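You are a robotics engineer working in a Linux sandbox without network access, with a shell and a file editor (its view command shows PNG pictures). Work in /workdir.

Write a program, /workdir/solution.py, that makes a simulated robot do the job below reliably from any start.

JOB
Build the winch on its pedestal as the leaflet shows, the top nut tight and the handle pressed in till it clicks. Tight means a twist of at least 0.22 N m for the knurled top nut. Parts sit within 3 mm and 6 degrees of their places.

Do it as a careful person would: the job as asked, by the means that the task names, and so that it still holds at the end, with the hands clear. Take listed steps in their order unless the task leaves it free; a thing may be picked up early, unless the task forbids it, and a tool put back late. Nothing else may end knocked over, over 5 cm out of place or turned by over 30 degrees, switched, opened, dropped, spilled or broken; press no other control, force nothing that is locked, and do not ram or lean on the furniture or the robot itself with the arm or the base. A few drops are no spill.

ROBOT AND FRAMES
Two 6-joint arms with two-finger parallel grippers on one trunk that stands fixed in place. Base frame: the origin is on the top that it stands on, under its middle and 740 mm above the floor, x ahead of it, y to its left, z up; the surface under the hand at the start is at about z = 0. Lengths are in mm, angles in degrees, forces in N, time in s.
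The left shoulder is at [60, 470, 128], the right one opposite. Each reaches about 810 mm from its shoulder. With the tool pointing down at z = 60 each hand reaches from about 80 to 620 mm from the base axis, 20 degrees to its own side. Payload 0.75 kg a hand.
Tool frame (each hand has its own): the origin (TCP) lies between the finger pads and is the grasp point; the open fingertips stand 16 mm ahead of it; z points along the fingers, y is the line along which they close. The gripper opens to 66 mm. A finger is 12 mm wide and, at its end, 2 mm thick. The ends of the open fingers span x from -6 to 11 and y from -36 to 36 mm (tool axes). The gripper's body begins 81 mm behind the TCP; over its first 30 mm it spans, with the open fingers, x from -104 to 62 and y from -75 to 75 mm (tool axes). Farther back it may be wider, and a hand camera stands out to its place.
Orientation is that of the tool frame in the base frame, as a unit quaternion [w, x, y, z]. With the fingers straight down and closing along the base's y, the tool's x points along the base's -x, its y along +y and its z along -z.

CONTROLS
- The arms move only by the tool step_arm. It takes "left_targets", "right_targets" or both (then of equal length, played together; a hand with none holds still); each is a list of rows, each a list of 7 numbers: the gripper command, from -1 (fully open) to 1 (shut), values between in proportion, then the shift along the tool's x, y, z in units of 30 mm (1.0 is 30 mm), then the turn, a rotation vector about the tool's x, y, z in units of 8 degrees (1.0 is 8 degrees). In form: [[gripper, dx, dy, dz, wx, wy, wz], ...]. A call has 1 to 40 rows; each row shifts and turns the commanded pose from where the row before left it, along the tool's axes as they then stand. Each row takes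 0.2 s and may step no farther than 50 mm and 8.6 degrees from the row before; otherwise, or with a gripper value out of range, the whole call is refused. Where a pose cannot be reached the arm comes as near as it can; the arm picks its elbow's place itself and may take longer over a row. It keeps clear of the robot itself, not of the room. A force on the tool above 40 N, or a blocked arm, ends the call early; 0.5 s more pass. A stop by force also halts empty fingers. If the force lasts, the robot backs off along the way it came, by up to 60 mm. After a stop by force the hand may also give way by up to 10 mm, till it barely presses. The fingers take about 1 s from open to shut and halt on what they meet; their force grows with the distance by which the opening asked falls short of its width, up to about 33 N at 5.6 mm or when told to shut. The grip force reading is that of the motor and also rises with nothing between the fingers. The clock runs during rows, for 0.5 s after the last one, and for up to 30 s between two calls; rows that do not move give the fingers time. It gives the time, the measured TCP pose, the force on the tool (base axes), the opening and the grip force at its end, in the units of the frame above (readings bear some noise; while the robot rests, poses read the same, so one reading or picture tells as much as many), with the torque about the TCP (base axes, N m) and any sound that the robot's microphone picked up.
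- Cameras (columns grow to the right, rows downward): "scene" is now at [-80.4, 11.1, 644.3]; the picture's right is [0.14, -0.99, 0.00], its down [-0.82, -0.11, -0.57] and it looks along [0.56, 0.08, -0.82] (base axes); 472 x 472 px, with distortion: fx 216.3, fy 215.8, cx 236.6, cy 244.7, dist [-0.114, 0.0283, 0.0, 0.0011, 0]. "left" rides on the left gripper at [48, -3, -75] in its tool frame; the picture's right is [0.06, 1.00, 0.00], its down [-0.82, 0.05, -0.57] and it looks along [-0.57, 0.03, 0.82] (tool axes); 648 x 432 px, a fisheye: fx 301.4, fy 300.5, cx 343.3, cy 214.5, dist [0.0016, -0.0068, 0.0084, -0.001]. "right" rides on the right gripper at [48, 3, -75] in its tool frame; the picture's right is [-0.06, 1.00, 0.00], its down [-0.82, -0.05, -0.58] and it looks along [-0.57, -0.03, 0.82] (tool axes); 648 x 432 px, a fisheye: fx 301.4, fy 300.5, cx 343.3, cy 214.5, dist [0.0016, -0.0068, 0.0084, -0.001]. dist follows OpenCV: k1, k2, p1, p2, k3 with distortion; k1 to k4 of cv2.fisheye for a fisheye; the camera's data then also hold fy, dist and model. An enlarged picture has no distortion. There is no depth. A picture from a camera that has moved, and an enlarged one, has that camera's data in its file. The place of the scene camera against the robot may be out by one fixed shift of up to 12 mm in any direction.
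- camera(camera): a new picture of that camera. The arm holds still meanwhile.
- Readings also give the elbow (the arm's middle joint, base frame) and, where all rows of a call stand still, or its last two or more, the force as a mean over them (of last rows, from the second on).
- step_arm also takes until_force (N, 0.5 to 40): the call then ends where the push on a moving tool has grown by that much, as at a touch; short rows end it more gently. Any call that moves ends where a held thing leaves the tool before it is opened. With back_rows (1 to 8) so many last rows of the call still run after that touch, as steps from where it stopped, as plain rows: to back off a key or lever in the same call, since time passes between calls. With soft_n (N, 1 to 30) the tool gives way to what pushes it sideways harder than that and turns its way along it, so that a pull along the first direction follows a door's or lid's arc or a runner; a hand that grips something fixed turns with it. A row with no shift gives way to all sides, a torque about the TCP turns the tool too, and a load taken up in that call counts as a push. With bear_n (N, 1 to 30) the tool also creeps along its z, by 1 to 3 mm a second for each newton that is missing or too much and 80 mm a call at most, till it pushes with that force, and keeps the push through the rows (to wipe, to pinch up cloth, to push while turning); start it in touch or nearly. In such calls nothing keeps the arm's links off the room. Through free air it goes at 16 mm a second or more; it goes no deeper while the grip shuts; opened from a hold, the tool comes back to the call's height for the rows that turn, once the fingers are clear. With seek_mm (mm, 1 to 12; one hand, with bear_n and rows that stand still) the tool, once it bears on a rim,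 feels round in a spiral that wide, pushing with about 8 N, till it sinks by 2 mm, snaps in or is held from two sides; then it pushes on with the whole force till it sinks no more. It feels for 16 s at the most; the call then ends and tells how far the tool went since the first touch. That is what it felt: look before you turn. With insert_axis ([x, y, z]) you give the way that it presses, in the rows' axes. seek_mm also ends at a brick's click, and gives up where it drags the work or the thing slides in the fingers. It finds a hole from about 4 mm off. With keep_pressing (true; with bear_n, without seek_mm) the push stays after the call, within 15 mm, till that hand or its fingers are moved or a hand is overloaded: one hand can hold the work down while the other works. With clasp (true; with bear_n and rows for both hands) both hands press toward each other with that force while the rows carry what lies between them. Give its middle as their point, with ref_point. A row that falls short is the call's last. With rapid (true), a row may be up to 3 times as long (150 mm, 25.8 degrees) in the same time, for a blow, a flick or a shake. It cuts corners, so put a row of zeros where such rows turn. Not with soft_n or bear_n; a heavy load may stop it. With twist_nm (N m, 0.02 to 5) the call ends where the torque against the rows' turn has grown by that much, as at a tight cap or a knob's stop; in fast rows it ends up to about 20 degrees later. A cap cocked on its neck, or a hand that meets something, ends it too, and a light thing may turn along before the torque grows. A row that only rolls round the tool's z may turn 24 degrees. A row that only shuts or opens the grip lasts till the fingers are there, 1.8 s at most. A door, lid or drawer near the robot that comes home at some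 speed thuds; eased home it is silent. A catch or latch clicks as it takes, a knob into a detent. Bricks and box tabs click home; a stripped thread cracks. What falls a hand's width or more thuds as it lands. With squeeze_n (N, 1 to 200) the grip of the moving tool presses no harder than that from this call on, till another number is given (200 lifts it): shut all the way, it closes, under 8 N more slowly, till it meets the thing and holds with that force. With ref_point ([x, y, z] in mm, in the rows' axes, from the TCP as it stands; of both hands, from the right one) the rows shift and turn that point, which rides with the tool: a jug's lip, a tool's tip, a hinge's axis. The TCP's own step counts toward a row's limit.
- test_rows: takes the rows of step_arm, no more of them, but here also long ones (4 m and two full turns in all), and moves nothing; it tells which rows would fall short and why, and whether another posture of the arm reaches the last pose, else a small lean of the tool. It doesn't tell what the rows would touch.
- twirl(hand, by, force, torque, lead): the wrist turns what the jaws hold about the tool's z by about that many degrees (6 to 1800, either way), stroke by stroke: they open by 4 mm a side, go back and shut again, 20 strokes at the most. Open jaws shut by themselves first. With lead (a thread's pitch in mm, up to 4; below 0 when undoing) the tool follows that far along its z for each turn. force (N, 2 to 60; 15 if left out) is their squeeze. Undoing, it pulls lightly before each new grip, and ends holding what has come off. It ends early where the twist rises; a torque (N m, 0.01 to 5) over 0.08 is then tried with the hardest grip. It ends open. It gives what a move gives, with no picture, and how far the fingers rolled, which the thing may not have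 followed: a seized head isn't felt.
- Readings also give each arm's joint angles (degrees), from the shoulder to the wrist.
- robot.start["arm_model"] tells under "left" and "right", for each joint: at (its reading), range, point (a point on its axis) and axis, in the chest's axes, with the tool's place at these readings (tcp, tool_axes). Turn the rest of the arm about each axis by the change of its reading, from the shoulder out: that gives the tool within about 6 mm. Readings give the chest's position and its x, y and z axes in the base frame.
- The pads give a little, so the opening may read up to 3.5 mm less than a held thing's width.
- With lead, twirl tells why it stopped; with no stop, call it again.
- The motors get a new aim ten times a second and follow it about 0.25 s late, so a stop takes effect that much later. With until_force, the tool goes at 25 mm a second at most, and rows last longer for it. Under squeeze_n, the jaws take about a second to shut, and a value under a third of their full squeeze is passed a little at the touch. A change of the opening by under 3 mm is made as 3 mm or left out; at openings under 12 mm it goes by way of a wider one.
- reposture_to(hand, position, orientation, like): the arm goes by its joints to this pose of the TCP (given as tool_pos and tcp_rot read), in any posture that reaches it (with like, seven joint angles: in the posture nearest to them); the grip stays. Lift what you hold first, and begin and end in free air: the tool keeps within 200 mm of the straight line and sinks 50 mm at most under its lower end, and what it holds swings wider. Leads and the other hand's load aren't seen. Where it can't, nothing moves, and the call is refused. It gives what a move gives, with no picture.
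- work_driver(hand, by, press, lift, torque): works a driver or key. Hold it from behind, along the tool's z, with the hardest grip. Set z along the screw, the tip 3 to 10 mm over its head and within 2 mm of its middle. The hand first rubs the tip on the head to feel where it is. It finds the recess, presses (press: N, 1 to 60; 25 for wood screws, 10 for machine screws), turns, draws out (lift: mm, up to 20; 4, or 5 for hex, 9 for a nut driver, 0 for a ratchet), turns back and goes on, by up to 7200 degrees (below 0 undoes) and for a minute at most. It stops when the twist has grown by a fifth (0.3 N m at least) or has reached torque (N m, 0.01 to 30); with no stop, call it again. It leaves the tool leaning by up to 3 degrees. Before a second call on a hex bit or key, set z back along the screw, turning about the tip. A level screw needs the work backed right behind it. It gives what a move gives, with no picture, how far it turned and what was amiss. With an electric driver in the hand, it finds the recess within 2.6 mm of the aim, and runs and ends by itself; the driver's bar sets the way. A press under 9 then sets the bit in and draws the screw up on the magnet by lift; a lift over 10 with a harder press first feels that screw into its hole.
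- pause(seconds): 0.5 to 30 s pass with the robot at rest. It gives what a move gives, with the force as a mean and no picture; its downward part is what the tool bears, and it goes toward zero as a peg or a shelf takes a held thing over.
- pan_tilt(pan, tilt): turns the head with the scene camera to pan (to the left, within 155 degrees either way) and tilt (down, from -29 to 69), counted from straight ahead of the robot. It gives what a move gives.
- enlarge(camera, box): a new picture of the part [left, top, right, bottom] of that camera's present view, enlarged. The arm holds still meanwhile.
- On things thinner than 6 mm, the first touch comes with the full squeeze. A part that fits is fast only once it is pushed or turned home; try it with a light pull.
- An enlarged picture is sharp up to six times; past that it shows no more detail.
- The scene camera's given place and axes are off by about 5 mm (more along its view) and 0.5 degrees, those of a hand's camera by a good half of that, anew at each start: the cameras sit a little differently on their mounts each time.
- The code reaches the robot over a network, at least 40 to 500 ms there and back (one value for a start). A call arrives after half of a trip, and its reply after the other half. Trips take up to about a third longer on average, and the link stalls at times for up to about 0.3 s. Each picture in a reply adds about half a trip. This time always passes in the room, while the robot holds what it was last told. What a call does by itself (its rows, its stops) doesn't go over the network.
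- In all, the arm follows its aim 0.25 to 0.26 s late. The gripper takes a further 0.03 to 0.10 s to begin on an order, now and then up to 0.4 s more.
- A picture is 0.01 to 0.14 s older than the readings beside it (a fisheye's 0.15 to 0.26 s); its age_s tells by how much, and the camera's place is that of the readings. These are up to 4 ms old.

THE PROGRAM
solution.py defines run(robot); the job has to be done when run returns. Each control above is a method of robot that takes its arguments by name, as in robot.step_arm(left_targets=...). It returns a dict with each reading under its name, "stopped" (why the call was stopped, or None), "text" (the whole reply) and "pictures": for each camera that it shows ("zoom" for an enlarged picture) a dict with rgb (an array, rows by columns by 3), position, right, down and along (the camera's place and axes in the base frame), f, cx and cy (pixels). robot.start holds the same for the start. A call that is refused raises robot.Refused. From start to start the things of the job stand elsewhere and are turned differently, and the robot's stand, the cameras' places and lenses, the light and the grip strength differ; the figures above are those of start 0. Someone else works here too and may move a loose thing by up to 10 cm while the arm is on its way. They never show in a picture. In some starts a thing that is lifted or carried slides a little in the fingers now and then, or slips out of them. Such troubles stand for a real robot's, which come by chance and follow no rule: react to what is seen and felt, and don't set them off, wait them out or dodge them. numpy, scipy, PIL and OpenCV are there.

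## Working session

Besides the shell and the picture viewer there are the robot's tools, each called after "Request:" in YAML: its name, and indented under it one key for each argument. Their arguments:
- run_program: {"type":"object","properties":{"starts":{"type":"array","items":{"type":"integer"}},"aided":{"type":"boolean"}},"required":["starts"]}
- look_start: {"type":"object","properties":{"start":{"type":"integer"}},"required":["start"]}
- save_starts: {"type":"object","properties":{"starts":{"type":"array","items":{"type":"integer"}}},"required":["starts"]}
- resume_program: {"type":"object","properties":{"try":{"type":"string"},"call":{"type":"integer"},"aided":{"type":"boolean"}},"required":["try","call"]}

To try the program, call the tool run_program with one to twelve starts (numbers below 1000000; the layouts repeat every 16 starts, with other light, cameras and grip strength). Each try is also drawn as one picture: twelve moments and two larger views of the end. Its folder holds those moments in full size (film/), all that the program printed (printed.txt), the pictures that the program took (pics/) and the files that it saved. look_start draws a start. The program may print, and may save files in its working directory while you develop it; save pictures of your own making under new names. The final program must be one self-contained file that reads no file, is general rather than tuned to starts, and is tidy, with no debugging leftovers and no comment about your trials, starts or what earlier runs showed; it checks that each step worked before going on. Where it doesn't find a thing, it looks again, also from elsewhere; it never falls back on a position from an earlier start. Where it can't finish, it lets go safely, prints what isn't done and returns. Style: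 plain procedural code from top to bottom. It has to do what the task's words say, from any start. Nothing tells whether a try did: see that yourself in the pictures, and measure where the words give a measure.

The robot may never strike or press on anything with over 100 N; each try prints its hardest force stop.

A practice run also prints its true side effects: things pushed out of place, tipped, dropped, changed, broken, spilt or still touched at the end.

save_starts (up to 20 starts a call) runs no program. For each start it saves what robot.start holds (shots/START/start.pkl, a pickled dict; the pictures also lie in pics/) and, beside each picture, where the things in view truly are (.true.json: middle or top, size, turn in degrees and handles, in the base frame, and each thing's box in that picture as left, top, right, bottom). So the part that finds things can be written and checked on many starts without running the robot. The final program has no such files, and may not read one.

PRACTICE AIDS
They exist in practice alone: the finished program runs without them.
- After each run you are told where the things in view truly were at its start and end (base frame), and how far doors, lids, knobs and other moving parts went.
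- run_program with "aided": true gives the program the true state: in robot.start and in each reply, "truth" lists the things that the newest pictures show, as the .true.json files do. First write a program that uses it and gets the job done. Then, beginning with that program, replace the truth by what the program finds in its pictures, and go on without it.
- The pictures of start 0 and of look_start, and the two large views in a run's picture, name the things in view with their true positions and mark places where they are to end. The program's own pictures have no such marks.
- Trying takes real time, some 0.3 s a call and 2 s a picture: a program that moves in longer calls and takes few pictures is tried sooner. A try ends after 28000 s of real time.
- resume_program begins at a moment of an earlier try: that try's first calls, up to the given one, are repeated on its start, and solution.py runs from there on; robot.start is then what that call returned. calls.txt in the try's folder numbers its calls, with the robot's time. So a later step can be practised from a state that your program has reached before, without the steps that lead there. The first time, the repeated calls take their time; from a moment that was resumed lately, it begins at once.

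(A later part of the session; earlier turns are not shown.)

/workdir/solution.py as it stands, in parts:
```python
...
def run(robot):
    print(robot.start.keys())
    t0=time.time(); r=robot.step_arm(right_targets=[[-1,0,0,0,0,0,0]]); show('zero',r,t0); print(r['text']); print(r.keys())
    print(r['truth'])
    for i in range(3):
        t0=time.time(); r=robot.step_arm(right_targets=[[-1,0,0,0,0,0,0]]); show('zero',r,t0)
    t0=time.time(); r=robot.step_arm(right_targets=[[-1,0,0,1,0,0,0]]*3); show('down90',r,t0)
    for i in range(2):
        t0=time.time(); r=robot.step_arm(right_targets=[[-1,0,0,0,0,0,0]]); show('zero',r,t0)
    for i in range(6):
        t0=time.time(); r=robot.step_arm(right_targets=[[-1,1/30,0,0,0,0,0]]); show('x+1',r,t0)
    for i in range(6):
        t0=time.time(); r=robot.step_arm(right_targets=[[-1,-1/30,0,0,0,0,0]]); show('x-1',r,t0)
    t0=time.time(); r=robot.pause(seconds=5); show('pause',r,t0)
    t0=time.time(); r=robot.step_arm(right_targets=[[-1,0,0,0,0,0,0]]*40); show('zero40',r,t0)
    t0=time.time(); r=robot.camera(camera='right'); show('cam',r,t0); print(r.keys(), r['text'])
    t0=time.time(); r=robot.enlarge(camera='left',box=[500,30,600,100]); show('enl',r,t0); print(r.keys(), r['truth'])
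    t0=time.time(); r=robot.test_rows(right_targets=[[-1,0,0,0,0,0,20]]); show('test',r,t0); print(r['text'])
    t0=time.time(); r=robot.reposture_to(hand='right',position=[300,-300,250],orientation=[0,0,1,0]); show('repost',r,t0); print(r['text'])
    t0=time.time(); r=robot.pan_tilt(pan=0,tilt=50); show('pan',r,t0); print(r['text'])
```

```bash
cd /workdir; cut -c1-330 runs/004_start0/printed.txt | grep -v '^left_\|^right_\|^chest'; ls runs/004_start0/pics | wc -l;  ls runs/004_start0/pics | head -20
```

```text
dict_keys(['stopped', 'text', 'time_s', 'left_tool_pos', 'left_tcp_rot', 'left_force', 'left_moment', 'left_grip_width', 'left_finger_force', 'left_joint angles', 'left_elbow', 'right_tool_pos', 'right_tcp_rot', 'right_force', 'right_moment', 'right_grip_width', 'right_finger_force', 'right_joint angles', 'right_elbow', 'chest p
zero real 0.2 sim 0.8 [] None [257.6, -130.5, 295.5] [-0.005, -0.003, 1.0, -0.009] [0.5, 0.7, 0.5] [59.8, 9.5, 0.0, 64.9, 0.1, 106.9, 59.4] 66.0
time_s: 0.8
right joints allow a turn about the tool's z of: [110.0, -230.0]
head pan, tilt: [7.9, 55.4]
dict_keys(['stopped', 'text', 'time_s', 'left_tool_pos', 'left_tcp_rot', 'left_force', 'left_mean force', 'left_moment', 'left_grip_width', 'left_finger_force', 'left_joint angles', 'left_elbow', 'right_tool_pos', 'right_tcp_rot', 'right_force', 'right_mean force', 'right_moment', 'right_grip_width', 'right_finger_force', 'right
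[{'name': 'gear pin', 'centre': [648.0, -153.0, 15.0], 'size': [8.0, 8.0, 30.0], 'yaw': 21.0, 'tilt': 0, 'foot_top_z': [0.0, 30.0]}, {'name': 'gear', 'centre': [524.0, 147.0, 6.0], 'size': [32.0, 32.0, 12.0], 'yaw': 44.0, 'tilt': 0, 'foot_top_z': [0.0, 12.0]}, {'name': 'gear pin', 'centre': [369.0, -113.0, 15.0], 'size': [8.0, 8
zero real 0.2 sim 1.7 [] None [257.6, -130.5, 295.6] [-0.005, -0.003, 1.0, -0.009] [0.6, 0.6, -1.3] [59.8, 9.4, 0.0, 64.9, 0.1, 106.9, 59.4] 66.0
zero real 0.2 sim 2.6 [] None [257.6, -130.5, 295.6] [-0.005, -0.003, 1.0, -0.009] [1.0, -0.6, -0.1] [59.8, 9.4, 0.0, 64.9, 0.1, 106.9, 59.4] 66.0
zero real 0.2 sim 3.5 [] None [257.6, -130.5, 295.6] [-0.005, -0.003, 1.0, -0.009] [1.0, -0.5, 0.3] [59.8, 9.4, 0.0, 64.9, 0.1, 106.9, 59.4] 66.0
down90 real 0.3 sim 4.8 [] None [257.4, -130.1, 201.7] [-0.007, -0.003, 1.0, -0.011] [1.4, 2.4, -0.1] [59.8, 7.6, 0.0, 85.4, 0.1, 88.5, 59.4] 66.0
zero real 0.2 sim 5.7 [] None [257.4, -130.2, 200.8] [-0.007, -0.003, 1.0, -0.011] [1.3, 2.6, 0.9] [59.8, 7.6, 0.0, 85.7, 0.1, 88.2, 59.4] 66.0
zero real 0.3 sim 6.6 [] None [257.3, -130.3, 200.8] [-0.007, -0.003, 1.0, -0.011] [1.3, 2.5, 0.7] [59.8, 7.6, 0.0, 85.7, 0.1, 88.2, 59.4] 66.0
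x+1 real 0.2 sim 7.5 [] None [257.1, -130.5, 200.8] [-0.007, -0.003, 1.0, -0.01] [1.3, 2.5, 0.4] [59.8, 7.5, 0.0, 85.8, 0.1, 88.2, 59.5] 66.0
x+1 real 0.2 sim 8.4 [] None [256.5, -131.0, 200.8] [-0.006, -0.002, 1.0, -0.01] [1.4, 1.9, 1.4] [59.9, 7.3, 0.0, 86.0, 0.1, 88.1, 59.6] 66.0
x+1 real 0.2 sim 9.3 [] None [256.3, -131.0, 200.8] [-0.006, -0.002, 1.0, -0.01] [1.4, 1.8, 1.3] [59.9, 7.3, 0.0, 86.0, 0.1, 88.1, 59.6] 66.0
x+1 real 0.2 sim 10.2 [] None [254.9, -131.7, 201.5] [-0.006, -0.002, 1.0, -0.01] [0.5, 2.1, 0.1] [60.0, 7.0, 0.0, 86.3, 0.1, 88.1, 59.7] 66.0
x+1 real 0.2 sim 11.1 [] None [253.9, -131.5, 201.6] [-0.006, -0.002, 1.0, -0.01] [2.0, 2.4, 0.8] [60.2, 6.9, 0.0, 86.3, 0.0, 88.1, 59.9] 66.0
x+1 real 0.3 sim 12.0 [] None [253.2, -131.9, 202.4] [-0.006, -0.002, 1.0, -0.01] [1.9, 2.6, 0.3] [60.3, 6.8, 0.0, 86.4, 0.0, 88.1, 60.0] 66.0
x-1 real 0.2 sim 12.9 [] None [252.8, -132.3, 202.6] [-0.006, -0.002, 1.0, -0.01] [1.0, 2.0, 0.1] [60.3, 6.7, 0.0, 86.4, 0.0, 88.2, 60.0] 66.0
x-1 real 0.2 sim 13.8 [] None [252.7, -132.2, 202.6] [-0.006, -0.002, 1.0, -0.01] [-0.1, 0.3, -0.3] [60.3, 6.7, 0.0, 86.4, 0.0, 88.3, 60.0] 66.0
x-1 real 0.2 sim 14.7 [] None [252.7, -132.2, 202.7] [-0.006, -0.002, 1.0, -0.01] [-0.3, -0.5, 0.4] [60.3, 6.7, 0.0, 86.4, 0.0, 88.3, 60.0] 66.0
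x-1 real 0.2 sim 15.6 [] None [252.7, -132.2, 202.8] [-0.006, -0.002, 1.0, -0.01] [-0.2, -0.1, -1.2] [60.3, 6.7, 0.0, 86.4, 0.0, 88.3, 60.0] 66.0
x-1 real 0.2 sim 16.4 [] None [252.8, -132.1, 202.9] [-0.006, -0.003, 1.0, -0.01] [-0.3, -1.9, -0.9] [60.3, 6.7, 0.0, 86.4, 0.0, 88.3, 59.9] 66.0
x-1 real 0.3 sim 17.3 [] None [253.2, -132.1, 203.8] [-0.005, -0.004, 1.0, -0.009] [-0.8, -1.2, -0.6] [60.3, 6.7, 0.0, 86.3, 0.0, 88.3, 59.8] 66.0
pause real 1.0 sim 23.0 [] None [253.6, -131.5, 204.4] [-0.005, -0.004, 1.0, -0.009] [-0.5, -1.0, -1.2] [60.2, 6.7, 0.0, 86.1, 0.0, 88.3, 59.8] 66.0
zero40 real 1.6 sim 31.7 [] None [254.4, -131.2, 205.2] [-0.004, -0.004, 1.0, -0.008] [-1.2, 0.0, -0.5] [60.2, 6.8, 0.0, 85.9, 0.0, 88.3, 59.7] 66.0
cam real 0.7 sim None ['right'] None None None None None None
dict_keys(['stopped', 'text', 'taken', 'truth', 'pictures']) taken
enl real 0.6 sim None ['zoom'] None None None None None None
dict_keys(['stopped', 'text', '2.70 times; it has an f, cx and cy of its own', 'truth', 'pictures']) [{'name': 'gear pin', 'centre': [648.0, -153.0, 15.0], 'size': [8.0, 8.0, 30.0], 'yaw': 21.0, 'tilt': 0, 'foot_top_z': [0.0, 30.0]}, {'name': 'gear', 'centre': [524.0, 147.0, 6.0], 'size': [32.0, 32.0, 12.0], 'yaw': 44.0, 'tilt':
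test real 0.1 sim None [] None None None None None None
right hand would fall short: row 1 (row 1: joint 6 at its end (1 is at the shoulder); short by 3.0 mm and 44.0 degrees; another posture of the arm reaches the last pose)
repost real 0.4 sim 33.8 [] None [300.8, -296.9, 244.0] [-0.007, -0.001, 1.0, -0.005] [1.1, 1.2, 0.3] [35.6, -11.2, 0.0, 99.3, 0.1, 92.9, 35.4] 66.0
time_s: 33.8
head pan, tilt: [7.9, 55.4]
pan real 0.2 sim 35.0 [] None [300.3, -297.6, 243.8] [-0.008, -0.002, 1.0, -0.005] [2.1, 1.1, 0.9] [35.6, -11.3, 0.0, 99.5, 0.1, 92.9, 35.4] 66.0
time_s: 35.0
head pan, tilt: [0.1, 49.9]
10
000_left.json
000_left.png
000_right.json
000_right.png
000_scene.json
000_scene.png
027_right.json
027_right.png
028_zoom.json
028_zoom.png
```

```bash
mkdir -p /workdir/dev; cd /workdir; cat > dev/base.py <<'EOF'
import numpy as np, cv2, json, pickle, os
from scipy.spatial.transform import Rotation as Rot
from scipy.optimize import least_squares

def rv(v): return Rot.from_rotvec(np.asarray(v,float)).as_matrix()
def logm(R): return Rot.from_matrix(R).as_rotvec()
def q2R(q): return Rot.from_quat([q[1],q[2],q[3],q[0]]).as_matrix()
def R2q(R):
    q=Rot.from_matrix(R).as_quat(); return [q[3],q[0],q[1],q[2]]
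def T(R=np.eye(3),p=(0,0,0)):
    M=np.eye(4); M[:3,:3]=R; M[:3,3]=p; return M
def inv(M): return T(M[:3,:3].T,-M[:3,:3].T@M[:3,3])
def Rz(d): return rv([0,0,np.radians(d)])
def Ry(d): return rv([0,np.radians(d),0])
def Rx(d): return rv([np.radians(d),0,0])
def app(M,P): return np.asarray(P,float)@M[:3,:3].T+M[:3,3]
def camT(p):
    R=np.array([p['right'],p['down'],p['along']],float).T
    U,_,V=np.linalg.svd(R)
    return T(U@V,p['position'])
def proj_c(p,X):
    X=np.asarray(X,float)
    m=p.get('model')
    x,y,z=X[...,0],X[...,1],X[...,2]
    if m=='fisheye':
        r=np.hypot(x,y)+1e-12; th=np.arctan2(r,z); k=p['dist']; t2=th*th
        s=th*(1+t2*(k[0]+t2*(k[1]+t2*(k[2]+t2*k[3]))))/r
        u,v=x*s,y*s
    else:
        u,v=x/z,y/z
        if m=='radial':
            k1,k2,p1,p2,k3=p['dist']; r2=u*u+v*v; s=1+r2*(k1+r2*(k2+r2*k3))
            u,v=u*s+2*p1*u*v+p2*(r2+2*u*u), v*s+p1*(r2+2*v*v)+2*p2*u*v
    return np.stack([p['f']*u+p['cx'],p.get('fy',p['f'])*v+p['cy']],-1)
def proj(p,X,C=None):
    if C is None: C=camT(p)
    return proj_c(p,app(inv(C),X))
def ray_c(p,uv):
    uv=np.asarray(uv,float)
    u=(uv[...,0]-p['cx'])/p['f']; v=(uv[...,1]-p['cy'])/p.get('fy',p['f'])
    m=p.get('model')
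    if m=='fisheye':
        d=np.hypot(u,v)+1e-12; th=d.copy(); k=p['dist']
        for _ in range(8):
            t2=th*th; th=d/(1+t2*(k[0]+t2*(k[1]+t2*(k[2]+t2*k[3]))))
        return np.stack([u/d*np.sin(th),v/d*np.sin(th),np.cos(th)],-1)
    if m=='radial':
        k1,k2,p1,p2,k3=p['dist']; x,y=u.copy(),v.copy()
        for _ in range(20):
            r2=x*x+y*y; s=1+r2*(k1+r2*(k2+r2*k3))
            x,y=(u-2*p1*x*y-p2*(r2+2*x*x))/s,(v-p1*(r2+2*y*y)-2*p2*x*y)/s
        u,v=x,y
    r=np.stack([u,v,np.ones_like(u)],-1)
    return r/np.linalg.norm(r,axis=-1,keepdims=True)
def loadpic(path):
    p=json.load(open(path.replace('.png','.json')))
    p['rgb']=cv2.imread(path)[:,:,::-1].copy()
    return p
def toolT(r,h): return T(q2R(r[h+'_tcp_rot']),r[h+'_tool_pos'])
EOF
cat > dev/pnp0.py <<'EOF'
from base import *
np.set_printoptions(precision=2,suppress=True,linewidth=200)
for s in range(16):
    d=pickle.load(open(f'../shots/{s}/start.pkl','rb'))
    for c in ('left','right','scene'):
        p=d['pictures'][c]; C=camT(p)
        th=[t for t in json.load(open(f'../shots/{s}/pics/000_{c}.true.json'))['things'] if 'box' in t and t['name'] not in('drum','deep jaw','feeder arm','drum washer')]
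        if len(th)<5: continue
        def box(t,C):
            a=np.linspace(0,6.283,40); r=t['size'][0]/2 if t['name']!='pawl' else 6
            P=np.array([[t['centre'][0]+r*np.cos(x),t['centre'][1]+r*np.sin(x),z] for x in a for z in t['foot_top_z']])
            u=proj(p,P,C); return np.r_[u.min(0),u.max(0)]
        def res(x):
            C2=T(rv(x[:3])@C[:3,:3],C[:3,3]+x[3:])
            return np.concatenate([box(t,C2)-t['box'] for t in th])
        o=least_squares(res,np.zeros(6),loss='cauchy',f_scale=1,x_scale=[.01]*3+[3]*3)
        if c!='scene':
            Tt=toolT(d,c); X=inv(Tt)@C
            C2=T(rv(o.x[:3])@C[:3,:3],C[:3,3]+o.x[3:]); tp=(C2@inv(X))[:3,3]-Tt[:3,3]
        else: tp=0
        print(s,c,len(th),'rot',np.degrees(o.x[:3]),'dp',o.x[3:],'tcp',tp,'med',np.median(np.abs(o.fun)).round(2), 'mean', np.median(o.fun.reshape(-1,4),0))
EOF
cd dev; python3 pnp0.py
```

```text
0 left 9 rot [-3.95 -1.7  -3.08] dp [-13.38   9.61  -3.97] tcp [-11.17   1.86  -2.52] med 0.85 mean [-0.01  1.61  0.21 -0.5 ]
0 right 13 rot [-3.72 -4.34  0.86] dp [ 7.77  0.01 -9.87] tcp [13.4  -3.99 -5.73] med 0.7 mean [ 0.13 -0.44 -0.57  0.11]
0 scene 6 rot [ 0.38 -0.07  1.42] dp [ -9.93 -12.77  -2.84] tcp 0 med 0.29 mean [ 0.07 -0.23 -0.02  0.24]
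1 left 12 rot [ 0.55 -1.09  0.46] dp [-10.53  -4.36   6.42] tcp [-9.15 -3.25  7.37] med 0.84 mean [ 0.59  1.19 -0.64 -0.51]
1 right 8 rot [-0.93 -1.57  3.8 ] dp [-3.65 -1.89 -5.59] tcp [-1.41  0.02 -4.25] med 0.94 mean [ 0.7   0.34 -2.09 -2.79]
1 scene 7 rot [0.19 0.43 0.27] dp [-6.89  0.38  2.75] tcp 0 med 0.24 mean [ 0.13  0.28 -0.14 -0.15]
2 left 5 rot [ 3.32  2.63 -1.54] dp [15.23  4.36 22.94] tcp [11.81  7.62 21.15] med 1.49 mean [ 2.6   1.57 -0.07 -0.21]
2 right 10 rot [ 1.94  0.66 -3.38] dp [-1.73 -5.21 -2.24] tcp [-2.84 -5.33 -2.9 ] med 1.25 mean [ 0.51  0.64 -0.23 -1.62]
2 scene 7 rot [ 0.69 -0.36 -0.16] dp [  1.9  -16.16  -5.04] tcp 0 med 0.21 mean [-0.17  0.04  0.27  0.03]
3 right 11 rot [ 4.68 -0.64  2.24] dp [-7.47 -7.28  1.07] tcp [-6.62  0.71  1.59] med 1.2 mean [ 0.4   1.09 -0.2  -0.33]
3 scene 7 rot [0.04 0.25 0.24] dp [ 6.47 -1.58  3.84] tcp 0 med 0.21 mean [-0.19 -0.23 -0.02  0.07]
4 left 10 rot [-2.53 -0.15  0.53] dp [-10.84  -1.35  -6.15] tcp [-10.67  -4.23  -6.14] med 0.81 mean [ 0.41  0.37 -0.42 -0.04]
4 right 9 rot [-1.56 -0.72 -2.62] dp [ 3.95 -6.49  0.78] tcp [  4.59 -10.69   1.54] med 0.72 mean [ 0.4   0.48 -0.4  -1.8 ]
4 scene 6 rot [ 0.01 -0.14  0.1 ] dp [-0.24 -6.74 -2.82] tcp 0 med 0.24 mean [ 0.03 -0.04 -0.05 -0.02]
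5 left 8 rot [1.48 0.99 2.14] dp [ 0.94  0.59 -3.94] tcp [-0.6   4.26 -4.57] med 0.58 mean [ 0.12  0.84 -0.04 -0.5 ]
5 right 8 rot [ 3.38  4.82 -0.72] dp [  0.56 -25.26  -1.52] tcp [ -5.96 -21.26  -5.34] med 0.77 mean [ 0.47  2.62 -0.44 -0.6 ]
5 scene 7 rot [-0.24  0.64  0.06] dp [ 6.08 -1.28  2.83] tcp 0 med 0.35 mean [-0.06  0.08  0.03 -0.15]
6 left 12 rot [-4.69 -2.31  4.05] dp [ -7.72  -7.43 -19.87] tcp [ -4.77 -10.15 -18.  ] med 2.1 mean [ 1.36  0.15 -0.6  -4.35]
6 right 11 rot [-1.81  0.73  0.82] dp [-1.23  3.71  0.93] tcp [-2.13  1.98  0.49] med 0.98 mean [ 0.63  1.05 -1.76 -0.54]
6 scene 7 rot [ 0.45 -0.2  -0.11] dp [-7.82 -9.97 -1.56] tcp 0 med 0.14 mean [ 0.   -0.02  0.19 -0.05]
7 left 13 rot [ 0.84 -0.98  0.05] dp [ 1.44  4.94 -1.8 ] tcp [ 2.72  6.09 -0.92] med 1.9 mean [ 1.99  1.52 -1.13 -2.07]
7 right 12 rot [ 0.58 -4.47  1.22] dp [-16.63  -2.79  -9.68] tcp [-10.84  -0.99  -5.88] med 1.76 mean [ 0.94  1.74 -0.25 -2.16]
7 scene 7 rot [-0.14 -1.    0.2 ] dp [-15.91  -3.72  -4.87] tcp 0 med 0.3 mean [ 0.07 -0.13 -0.12  0.01]
8 left 11 rot [ 1.88 -8.42  1.22] dp [-35.49  -1.72 -12.11] tcp [-25.16   1.75  -4.1 ] med 1.47 mean [ 0.38  1.3  -2.1  -2.81]
8 right 13 rot [-1.59 -4.04 -1.26] dp [-23.16  13.37  -6.43] tcp [-18.14  10.28  -2.86] med 0.87 mean [ 0.84  0.5  -0.31 -0.66]
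8 scene 7 rot [0.44 0.97 0.2 ] dp [ 1.02 -7.69  4.39] tcp 0 med 0.31 mean [ 0.17  0.04 -0.27  0.05]
9 left 13 rot [-0.08  3.56  0.08] dp [13.91 -4.56 -3.94] tcp [ 9.13 -4.61 -6.66] med 3.59 mean [ 1.26  2.89 -6.81 -4.19]
9 right 11 rot [ 3.53 -1.53  0.91] dp [ 17.02 -10.32 -16.4 ] tcp [ 19.02  -4.97 -15.15] med 1.47 mean [ 1.21  4.7  -0.56 -0.63]
9 scene 10 rot [-0.45 -0.27 -0.26] dp [-11.54  12.28  -9.86] tcp 0 med 0.27 mean [-0.08  0.04  0.09 -0.21]
10 left 12 rot [-2.63 -4.48 -0.85] dp [ -5.6   11.62 -12.92] tcp [ 0.17  7.49 -9.06] med 2.37 mean [ 4.11  1.85 -0.39 -3.2 ]
10 right 12 rot [-1.41 -0.07  2.43] dp [-5.73 12.75  2.06] tcp [-5.47 12.86  2.21] med 1.13 mean [ 1.21  0.74 -0.81 -1.66]
10 scene 8 rot [ 0.32 -0.11 -0.08] dp [  0.81  -4.43 -17.04] tcp 0 med 0.41 mean [ 0.29  0.19 -0.11 -0.22]
11 left 11 rot [-1.42 -0.43  1.38] dp [-1.95 -0.35 -4.5 ] tcp [-1.46 -1.08 -4.22] med 3.77 mean [ 3.94  4.59 -2.15 -0.73]
11 right 13 rot [ 0.71 -1.4  -4.42] dp [ 0.12  8.23 -3.31] tcp [ 1.54  5.52 -2.22] med 1.62 mean [ 2.38  0.98 -0.48 -3.31]
11 scene 7 rot [-0.71  1.73  0.01] dp [18.06 -0.79  9.12] tcp 0 med 0.26 mean [ 0.04 -0.19 -0.18  0.13]
12 left 12 rot [ 1.02 -0.66 -0.35] dp [-13.11   3.42  -5.78] tcp [-12.21   4.47  -5.14] med 1.59 mean [ 0.57  3.49 -1.92 -0.95]
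12 right 10 rot [ 0.96 -0.14  1.94] dp [-13.68   4.    -6.58] tcp [-13.42   6.86  -6.51] med 0.77 mean [ 0.42  1.22  0.02 -0.44]
12 scene 9 rot [ 0.57 -0.08  0.18] dp [ 7.75 -3.08 -5.81] tcp 0 med 0.41 mean [0.07 0.02 0.11 0.1 ]
13 left 11 rot [-0.76 -1.98  1.2 ] dp [-11.39   9.41   2.99] tcp [-8.94  9.42  4.56] med 2.06 mean [ 0.57  2.04 -5.3  -0.69]
13 right 12 rot [ 1.25  0.94 -0.78] dp [3.2  5.21 0.54] tcp [ 1.91  6.22 -0.29] med 1.55 mean [ 1.78  0.51 -1.1  -2.81]
13 scene 11 rot [ 0.2   0.22 -0.18] dp [17.04 -3.12  1.84] tcp 0 med 0.34 mean [-0.08  0.05  0.05 -0.03]
14 right 12 rot [4.56 1.07 3.95] dp [ 10.57 -13.11   1.21] tcp [ 9.06 -3.91  0.48] med 1.48 mean [ 0.46  1.52 -2.71 -1.06]
14 scene 7 rot [ 0.55  0.01 -0.54] dp [-1.84  6.79  2.67] tcp 0 med 0.27 mean [-0.07 -0.14  0.19  0.18]
15 left 11 rot [-0.4  -4.69 -1.44] dp [ -1.12  -3.61 -12.45] tcp [ 5.   -5.38 -8.37] med 1.31 mean [ 1.23  0.12 -0.93 -6.29]
15 right 10 rot [ 1.07 -3.34 -0.46] dp [-10.35  -2.62  -0.86] tcp [-6.06 -1.63  1.94] med 1.91 mean [ 0.3   0.87 -3.5  -2.05]
15 scene 6 rot [ 1.28 -1.24  0.14] dp [-10.01 -12.6   -5.2 ] tcp 0 med 0.24 mean [-0.16 -0.45  0.13  0.31]
```

```bash
cd /workdir; cat > dev/kin.py <<'EOF'
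from base import *
SH={'left':np.array([60.,470,128]),'right':np.array([60.,-470,128])}
SG={'left':-1,'right':1}
LIM=np.array([[-175,175],[-104,70],[2,178],[-175,175],[-105,126],[-175,175]],float)
L1=np.hypot(300,60); A1=np.degrees(np.arctan2(60,300)); L2=300.; L3=200.
def q6(r,h):
    q=r[h+'_joint angles']; return np.array([q[0],q[1],q[3],q[4],q[5],q[6]],float)
def fk(h,q,frames=False):
    s=SG[h]
    R0=Rz(s*q[0]); R1=R0@Ry(q[1]); e=SH[h]+R1@[60,0,300]
    R2=R1@Ry(q[2]); w=e+R2@[0,0,L2]
    R3=R2@Rz(s*q[3]); R4=R3@Ry(q[4]); R5=R4@Rz(s*q[5])
    M=T(R5,w+R5@[0,0,L3])
    if frames: return M,[R0[:,2]*s,R0[:,1],R0[:,1],R2[:,2]*s,R3[:,1],R4[:,2]*s],[SH[h],SH[h],e,w,w,w]
    return M
def ik(h,M):
    """both wrist solutions (may be out of limits); [] if out of reach"""
    s=SG[h]; w=M[:3,3]-L3*M[:3,2]-SH[h]
    yaw=np.degrees(np.arctan2(w[1],w[0])); r=np.hypot(w[0],w[1]); d=np.hypot(r,w[2])
    if d>L1+L2-0.5 or d<20: return []
    b=np.degrees(np.arccos((L1*L1+d*d-L2*L2)/(2*L1*d))); g=np.degrees(np.arccos((L1*L1+L2*L2-d*d)/(2*L1*L2)))
    q2=np.degrees(np.arctan2(r,w[2]))-b-A1; q3=180-g+A1
    W=(Rz(yaw)@Ry(q2+q3)).T@M[:3,:3]
    out=[]
    for sg in (1,-1):
        p=sg*np.degrees(np.arccos(np.clip(W[2,2],-1,1)))
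        a=np.degrees(np.arctan2(sg*W[1,2],sg*W[0,2])); c=np.degrees(np.arctan2(sg*W[2,1],-sg*W[2,0]))
        out.append(np.array([s*yaw,q2,q3,s*a,p,s*c]))
    return out
def margin(q): return min((q-LIM[:,0]).min(),(LIM[:,1]-q).min())
DOWN=np.diag([-1.,1,-1])
def ori(az,tilt=0):
    """camera (+x) side faces azimuth az; fingers lean toward az by tilt"""
    return Rz(az-180)@DOWN@Ry(tilt)
if __name__=='__main__':
    np.set_printoptions(precision=2,suppress=True,linewidth=200)
    for s in range(0,16,3):
        d=pickle.load(open(f'../shots/{s}/start.pkl','rb'))
        for h in ('left','right'):
            M=toolT(d,h); q=q6(d,h); F=fk(h,q)
            print(F[:3,3]-M[:3,3],np.degrees(logm(F[:3,:3]@M[:3,:3].T)),ik(h,M)[0]-q, (inv(M)@camT(d['pictures'][h]))[:3].round(3).ravel())
    print(ori(0,30))
EOF
cat > dev/mot.py <<'EOF'
from kin import *
import time
np.set_printoptions(precision=2,suppress=True,linewidth=200)
class M:
    def __init__(s,robot):
        s.rb=robot; s.r=robot.start; s.cmd={h:toolT(s.r,h) for h in SH}; s.g={h:-1 for h in SH}; s.log=[]; s.pics=[]
    def pose(s,h): return toolT(s.r,h)
    def rows(s,h,poses,g=None):
        out=[]; c=s.cmd[h]
        if g is not None: s.g[h]=g
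        for P in poses:
            D=inv(c)@P; out.append([float(s.g[h])]+list(map(float,D[:3,3]/30))+list(map(float,np.degrees(logm(D[:3,:3]))/8))); c=P
        s.cmd[h]=c
        return out
    def play(s,h,poses,g=None,**kw):
        for i in range(0,len(poses),40):
            rows=s.rows(h,poses[i:i+40],g)
            s.r=s.rb.step_arm(**{h+'_targets':rows},**kw)
            s.log.append((h,s.cmd[h].copy(),{k:v for k,v in s.r.items() if k not in('pictures','truth')}))
            if s.r['stopped']: print('STOPPED',s.r['stopped']); break
        return s.r
    def line(s,A,B,step=30,ang=7):
        w=logm(A[:3,:3].T@B[:3,:3]); n=max(1,int(np.ceil(max(np.linalg.norm(B[:3,3]-A[:3,3])/step,np.degrees(np.linalg.norm(w))/ang))))
        return [T(A[:3,:3]@rv(w*k/n),A[:3,3]+(B[:3,3]-A[:3,3])*k/n) for k in range(1,n+1)]
    def go(s,h,P,step=30,still=1,g=None,**kw):
        return s.play(h,s.line(s.cmd[h],P,step)+[P]*still,g,**kw)
    def jgo(s,h,P,which=0):
        q=ik(h,P)[which]
        s.r=s.rb.reposture_to(hand=h,position=list(map(float,P[:3,3])),orientation=list(map(float,R2q(P[:3,:3]))),like=list(map(float,[q[0],q[1],0,q[2],q[3],q[4],q[5]])))
        s.cmd[h]=P.copy()
        s.log.append((h,s.cmd[h].copy(),{k:v for k,v in s.r.items() if k not in('pictures','truth')}))
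        return s.r
    def grip(s,h,g,**kw): return s.play(h,[s.cmd[h]],g,**kw)
    def pic(s,cam,box=None,tag=''):
        r=s.rb.camera(camera=cam) if box is None else s.rb.enlarge(camera=cam,box=[int(round(b)) for b in box])
        p=list(r['pictures'].values())[0]
        p=dict(p,cam=cam,tag=tag,box=box,r={k:v for k,v in s.r.items() if k not in('pictures','truth','arm_model')},truth=r.get('truth'),cmd={h:c.copy() for h,c in s.cmd.items()})
        s.pics.append(p); return p
    def save(s,name='data.pkl'):
        pickle.dump({'pics':s.pics,'log':s.log},open(name,'wb'))
EOF
cd dev; python3 kin.py
```

```text
[-0.05 -0.54 -0.11] [-0.02  0.08 -0.07] [-0.   -0.11  0.13 -0.09 -0.04  0.04] [  0.06  -0.82  -0.57  47.54   1.     0.05   0.03  -2.28   0.    -0.57   0.82 -75.19]
[-0.05  0.42 -0.79] [-0.04  0.05  0.08] [-0.02 -0.07 -0.06 -0.03  0.07  0.05] [ -0.06  -0.82  -0.57  47.78   1.    -0.05  -0.03   2.54  -0.    -0.58   0.82 -74.69]
[ 0.67  0.28 -0.68] [-0.01  0.05  0.02] [ 0.05 -0.14  0.03 -0.01  0.06  0.03] [  0.06  -0.82  -0.57  47.41   1.     0.05   0.03  -3.55   0.    -0.57   0.82 -74.87]
[ 0.31  0.3  -0.5 ] [-0.02  0.05 -0.01] [ 0.   -0.1  -0.   -0.02  0.05 -0.02] [ -0.06  -0.82  -0.57  48.19   1.    -0.05  -0.04   3.3    0.    -0.57   0.82 -74.58]
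[ 0.53  0.04 -0.18] [-0.01 -0.05 -0.1 ] [ 0.01 -0.06  0.01 -0.    0.09  0.11] [  0.06  -0.82  -0.57  48.41   1.     0.05   0.03  -2.3    0.    -0.58   0.82 -74.95]
[ 0.09  0.33 -0.42] [-0.    0.04  0.12] [-0.01 -0.05 -0.03 -0.03  0.05  0.1 ] [ -0.06  -0.82  -0.57  47.29   1.    -0.05  -0.04   3.09   0.    -0.57   0.82 -74.78]
[-0.4  -0.32 -0.58] [ 0.02  0.1  -0.04] [-0.03 -0.02 -0.09 -0.09  0.05 -0.03] [  0.06  -0.82  -0.57  46.99   1.     0.05   0.04  -2.23  -0.    -0.57   0.82 -74.99]
[ 0.41 -0.12  0.14] [ 0.08 -0.08 -0.04] [ 0.06  0.04 -0.02  0.01  0.1   0.02] [ -0.06  -0.82  -0.57  47.73   1.    -0.05  -0.03   2.09  -0.    -0.58   0.82 -74.48]
[ 0.21 -0.48 -0.14] [-0.04 -0.01  0.01] [-0.   -0.09  0.11 -0.01  0.02 -0.02] [  0.06  -0.82  -0.57  47.38   1.     0.05   0.03  -3.73   0.    -0.57   0.82 -75.11]
[ 0.28  0.55 -0.4 ] [ 0.01  0.1  -0.03] [ 0.02 -0.14  0.09 -0.09 -0.01 -0.03] [ -0.06  -0.82  -0.57  47.99   1.    -0.05  -0.04   2.88  -0.    -0.57   0.82 -75.08]
[ 0.39 -0.23 -0.22] [-0.04  0.1   0.01] [ 0.08 -0.11  0.12 -0.11 -0.04  0.03] [  0.06  -0.82  -0.57  47.73   1.     0.05   0.04  -3.33   0.    -0.57   0.82 -75.2 ]
[-0.08  0.33 -0.4 ] [ 0.06  0.04 -0.03] [-0.   -0.01 -0.07 -0.08  0.09 -0.05] [ -0.06  -0.82  -0.57  47.92   1.    -0.05  -0.03   3.08  -0.    -0.57   0.82 -74.79]
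[[ 0.87  0.    0.5 ]
 [ 0.   -1.    0.  ]
 [ 0.5   0.   -0.87]]
```

```bash
cd /workdir; cat > solution.py <<'EOF'
import sys; sys.path.insert(0,'/workdir/dev')
from mot import *
def zoom_at(m,cam,ref,X,half,tag=''):
    u=proj(ref,X); return m.pic(cam,[u[0]-half,u[1]-half,u[0]+half,u[1]+half],tag)
def run(robot):
    m=M(robot)
    m.jgo('left',T(DOWN,[300,400,300]))
    m.r=robot.pan_tilt(pan=-20,tilt=20)
    ref=m.pic('scene')
    for az in (180,90,-90,10):
        for g in (-1,1):
            P=T(ori(az-20),[280,-120,360])
            if g==-1: m.jgo('right',P)
            m.grip('right',g)
            ref=m.pic('scene')
            zoom_at(m,'scene',ref,[280,-120,450],75,f'az{az}g{g}')
            if az==180: m.pic('right'); m.pic('right',[270,100,420,200])
    m.save()
EOF
```

```text
(no output)
```

Request:
run_program:
  starts: [0]

```text
start 0: the program ran to its end; ended at 31 s after 35 calls; force stops 0; side effects: none; picture: runs/005_start0/film.png
truly, at the start (base frame, mm): gear pin middle [648.0, -153.0, 15.0], turned 21.0 degrees; gear middle [524.0, 147.0, 6.0], turned 44.0 degrees; gear pin middle [369.0, -113.0, 15.0], turned 104.0 degrees; gear middle [314.0, -210.0, 6.0], turned 86.0 degrees; pawl middle [565.0, -144.0, 7.0], turned -152.0 degrees; pawl middle [433.0, -264.0, 7.0], turned 112.0 degrees; pawl middle [327.0, -155.0, 7.0], turned 128.0 degrees; pawl middle [283.0, -126.0, 7.0], turned -9.0 degrees; drum washer middle [495.0, -204.0, 15.0], turned -90.0 degrees; roller cage middle [386.0, -222.0, 12.0], turned -104.0 degrees; roller cage middle [632.0, -267.0, 12.0], turned -73.0 degrees; spacer middle [305.0, -289.0, 5.0], turned -46.0 degrees; drum middle [402.0, 284.0, 50.0], turned -89.0 degrees;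 deep jaw middle [340.0, 459.0, 17.0], turned 14.0 degrees; stripper ring middle [502.0, 48.0, 5.0], turned -38.0 degrees; flat jaw middle [272.0, 290.0, 8.0], turned 169.0 degrees
truly, at the end (base frame, mm): gear middle [524.0, 147.0, 6.0], turned 44.0 degrees; gear pin middle [369.0, -113.0, 15.0], turned 104.0 degrees; gear middle [314.0, -210.0, 6.0], turned 86.0 degrees; pawl middle [565.0, -144.0, 7.0], turned -152.0 degrees; pawl middle [433.0, -264.0, 7.0], turned 112.0 degrees; pawl middle [327.0, -155.0, 7.0], turned 128.0 degrees; pawl middle [283.0, -126.0, 7.0], turned -9.0 degrees; drum washer middle [495.0, -204.0, 15.0], turned -90.0 degrees; roller cage middle [386.0, -222.0, 12.0], turned -104.0 degrees; roller cage middle [632.0, -267.0, 12.0], turned -73.0 degrees; spacer middle [305.0, -289.0, 5.0], turned -46.0 degrees; drum middle [402.0, 284.0, 50.0], turned -89.0 degrees; deep jaw middle [340.0, 459.0, 17.0], turned 14.0 degrees; stripper ring middle [502.0, 48.0, 5.0], turned -38.0 degrees; flat jaw middle [272.0, 290.0, 8.0], turned 169.0 degrees; feeder arm middle [294.0, -26.0, 5.0], turned 92.0 degrees
```

```bash
cd /workdir; cat > dev/mont.py <<'EOF'
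import sys,cv2,numpy as np,pickle,glob
def mont(ims,cols,size=None,out='/workdir/v/a.png',gam=1.0,labels=None):
    o=[]
    for i,im in enumerate(ims):
        if size:
            s=size/max(im.shape[:2]); im=cv2.resize(im,None,fx=s,fy=s,interpolation=cv2.INTER_AREA if s<1 else cv2.INTER_CUBIC)
        im=(255*(im/255.)**gam).astype(np.uint8)[:,:,::-1].copy()
        if labels: cv2.putText(im,str(labels[i]),(3,14),0,0.5,(0,255,255),1,cv2.LINE_AA)
        o.append(im)
    H=max(i.shape[0] for i in o); W=max(i.shape[1] for i in o)
    rows=(len(o)+cols-1)//cols; C=np.zeros((rows*H,cols*W,3),np.uint8)
    for i,im in enumerate(o): C[i//cols*H:i//cols*H+im.shape[0],i%cols*W:i%cols*W+im.shape[1]]=im
    cv2.imwrite(out,C)
def load(n):
    return pickle.load(open(glob.glob(f'/workdir/runs/{int(n):03d}_*')[0]+'/data.pkl','rb'))
EOF
cd dev; python3 -c "
from mont import *
P=load(5)['pics']; Z=[p for p in P if p['tag']]
mont([p['rgb'] for p in Z],4,gam=0.5,labels=[p['tag'] for p in Z])
Z=[p for p in P if p['cam']=='right']
mont([p['rgb'] for p in Z],2,gam=0.6,out='/workdir/v/b.png')
"
```

```text
(no output)
```

View /workdir/v/a.png

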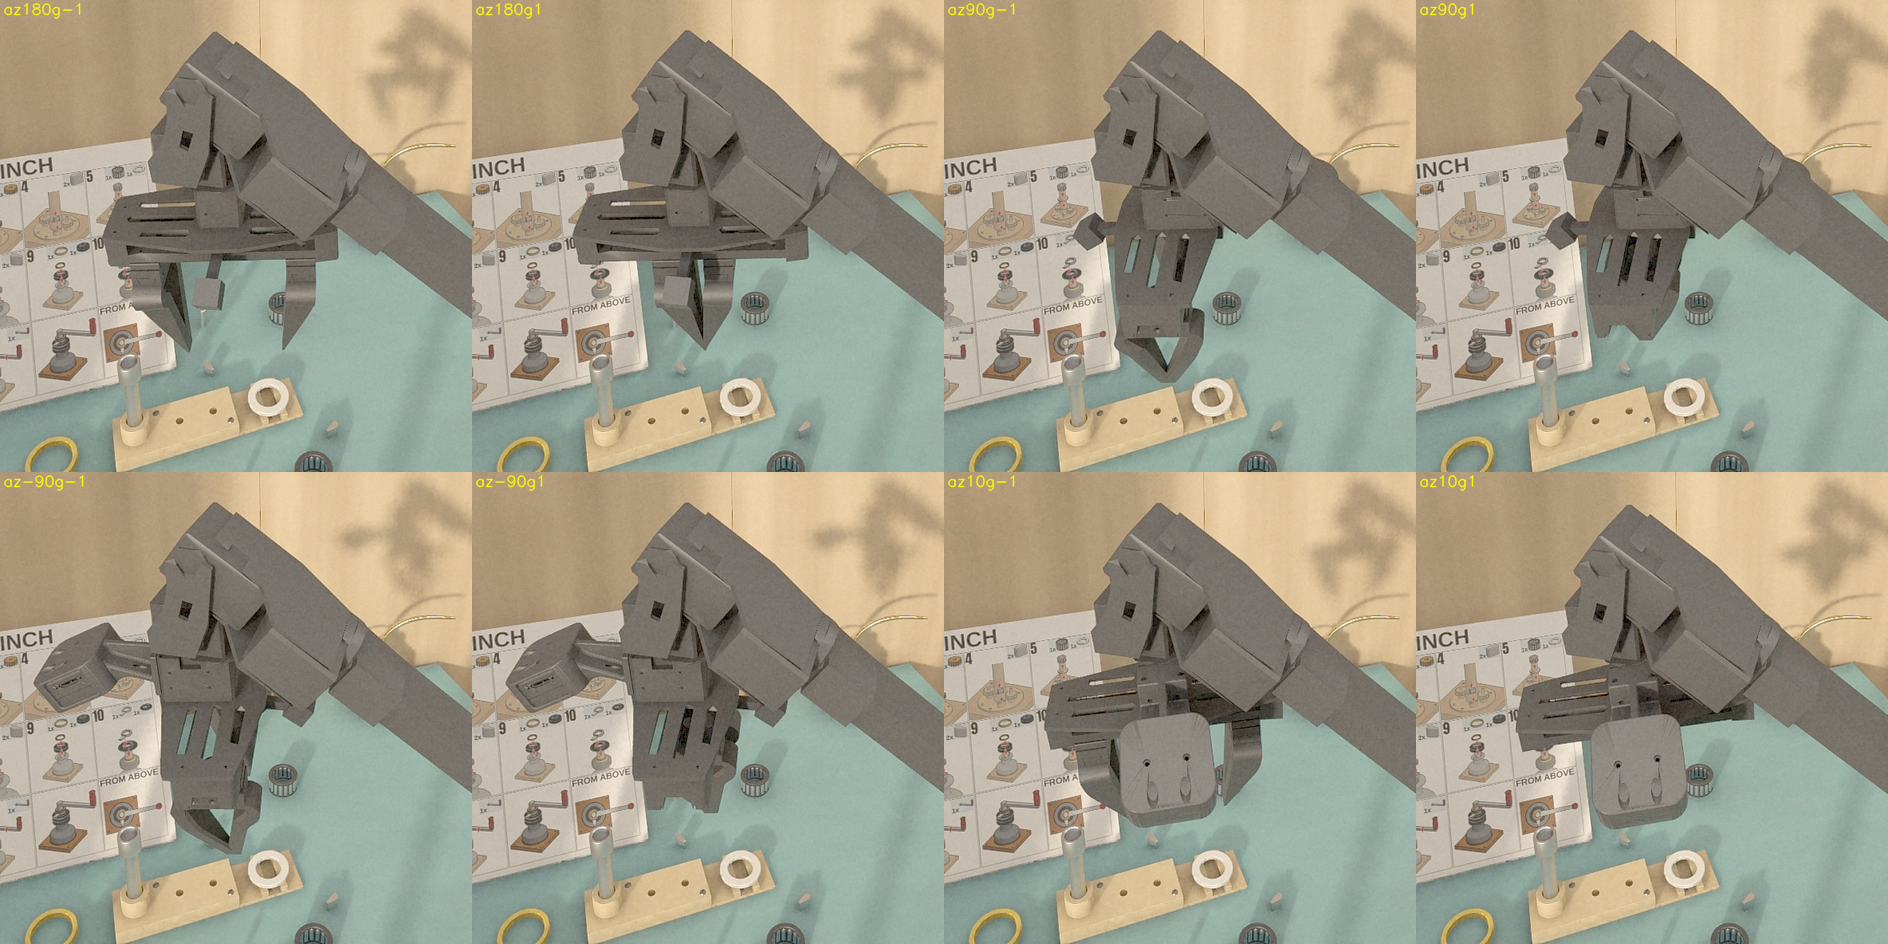

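View /workdir/v/b.png

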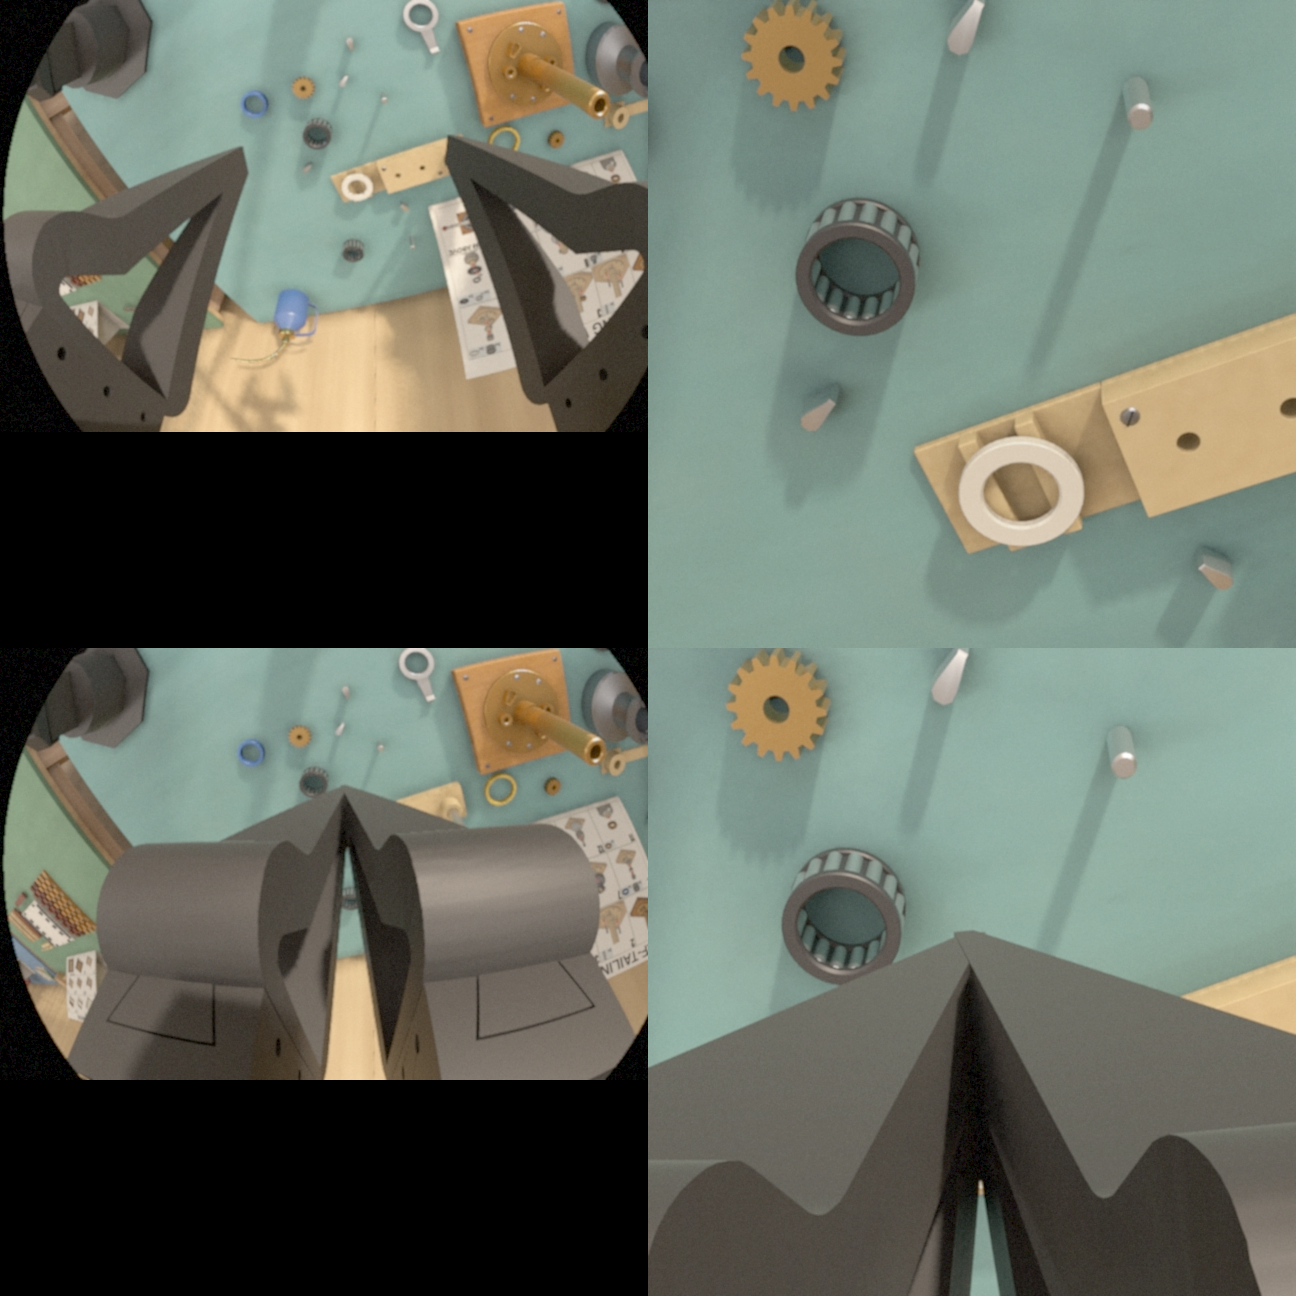

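```bash
cd /workdir; cat > solution.py <<'EOF'
import sys; sys.path.insert(0,'/workdir/dev')
from mot import *
def zoom_at(m,cam,ref,X,half,tag=''):
    u=proj(ref,X); return m.pic(cam,[u[0]-half,u[1]-half,u[0]+half,u[1]+half],tag)
def run(robot):
    m=M(robot)
    m.jgo('right',T(DOWN,[220,-200,250]))
    m.jgo('left',T(ori(90,-55),[220,150,260]))
    for az in (180,90,0):
        for g in (-1,0.76):
            P=T(ori(az),[220,-150,230])
            if g==-1: m.jgo('right',P)
            m.grip('right',g)
            ref=m.pic('left')
            zoom_at(m,'left',ref,[220,-150,310],95,f'az{az}g{g}')
            zoom_at(m,'left',ref,[220,-150,250],42,f'az{az}g{g}')
            print(m.r['right_grip_width'])
    m.save()
EOF
```

```text
(no output)
```

Request:
run_program:
  starts: [0]
  aided: true

```text
start 0: the program ran to its end; ended at 26 s after 29 calls; force stops 0; side effects: none; picture: runs/006_start0/film.png
truly, at the start (base frame, mm): gear pin middle [648.0, -153.0, 15.0], turned 21.0 degrees; gear middle [524.0, 147.0, 6.0], turned 44.0 degrees; gear pin middle [369.0, -113.0, 15.0], turned 104.0 degrees; gear middle [314.0, -210.0, 6.0], turned 86.0 degrees; pawl middle [565.0, -144.0, 7.0], turned -152.0 degrees; pawl middle [433.0, -264.0, 7.0], turned 112.0 degrees; pawl middle [327.0, -155.0, 7.0], turned 128.0 degrees; pawl middle [283.0, -126.0, 7.0], turned -9.0 degrees; drum washer middle [495.0, -204.0, 15.0], turned -90.0 degrees; roller cage middle [386.0, -222.0, 12.0], turned -104.0 degrees; roller cage middle [632.0, -267.0, 12.0], turned -73.0 degrees; spacer middle [305.0, -289.0, 5.0], turned -46.0 degrees; drum middle [402.0, 284.0, 50.0], turned -89.0 degrees; deep jaw middle [340.0, 459.0, 17.0], turned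 14.0 degrees; stripper ring middle [502.0, 48.0, 5.0], turned -38.0 degrees; flat jaw middle [272.0, 290.0, 8.0], turned 169.0 degrees
truly, at the end (base frame, mm): gear pin middle [369.0, -113.0, 15.0], turned 104.0 degrees; gear middle [314.0, -210.0, 6.0], turned 86.0 degrees; pawl middle [565.0, -144.0, 7.0], turned -152.0 degrees; pawl middle [433.0, -264.0, 7.0], turned 112.0 degrees; pawl middle [327.0, -155.0, 7.0], turned 128.0 degrees; pawl middle [283.0, -126.0, 7.0], turned -9.0 degrees; drum washer middle [495.0, -204.0, 15.0], turned -90.0 degrees; roller cage middle [386.0, -222.0, 12.0], turned -104.0 degrees; roller cage middle [632.0, -267.0, 12.0], turned -73.0 degrees; spacer middle [305.0, -289.0, 5.0], turned -46.0 degrees; drum middle [402.0, 284.0, 50.0], turned -89.0 degrees; deep jaw middle [340.0, 459.0, 17.0], turned 14.0 degrees; stripper ring middle [502.0, 48.0, 5.0], turned -38.0 degrees; flat jaw middle [272.0, 290.0, 8.0], turned 169.0 degrees; feeder arm middle [294.0, -26.0, 5.0], turned 92.0 degrees; spindle middle [495.0, -45.0, 65.0], turned -90.0 degrees
66.0
8.7
66.0
8.7
66.0
8.1
```

```bash
cd /workdir/dev; python3 -c "
from mont import *
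P=load(6)['pics']; Z=[p for p in P if p['tag']]
Z=[Z[i] for i in (0,4,10,1,3,11)]
mont([p['rgb'] for p in Z],3,gam=0.5,labels=[p['tag'] for p in Z])
"
```

```text
(no output)
```

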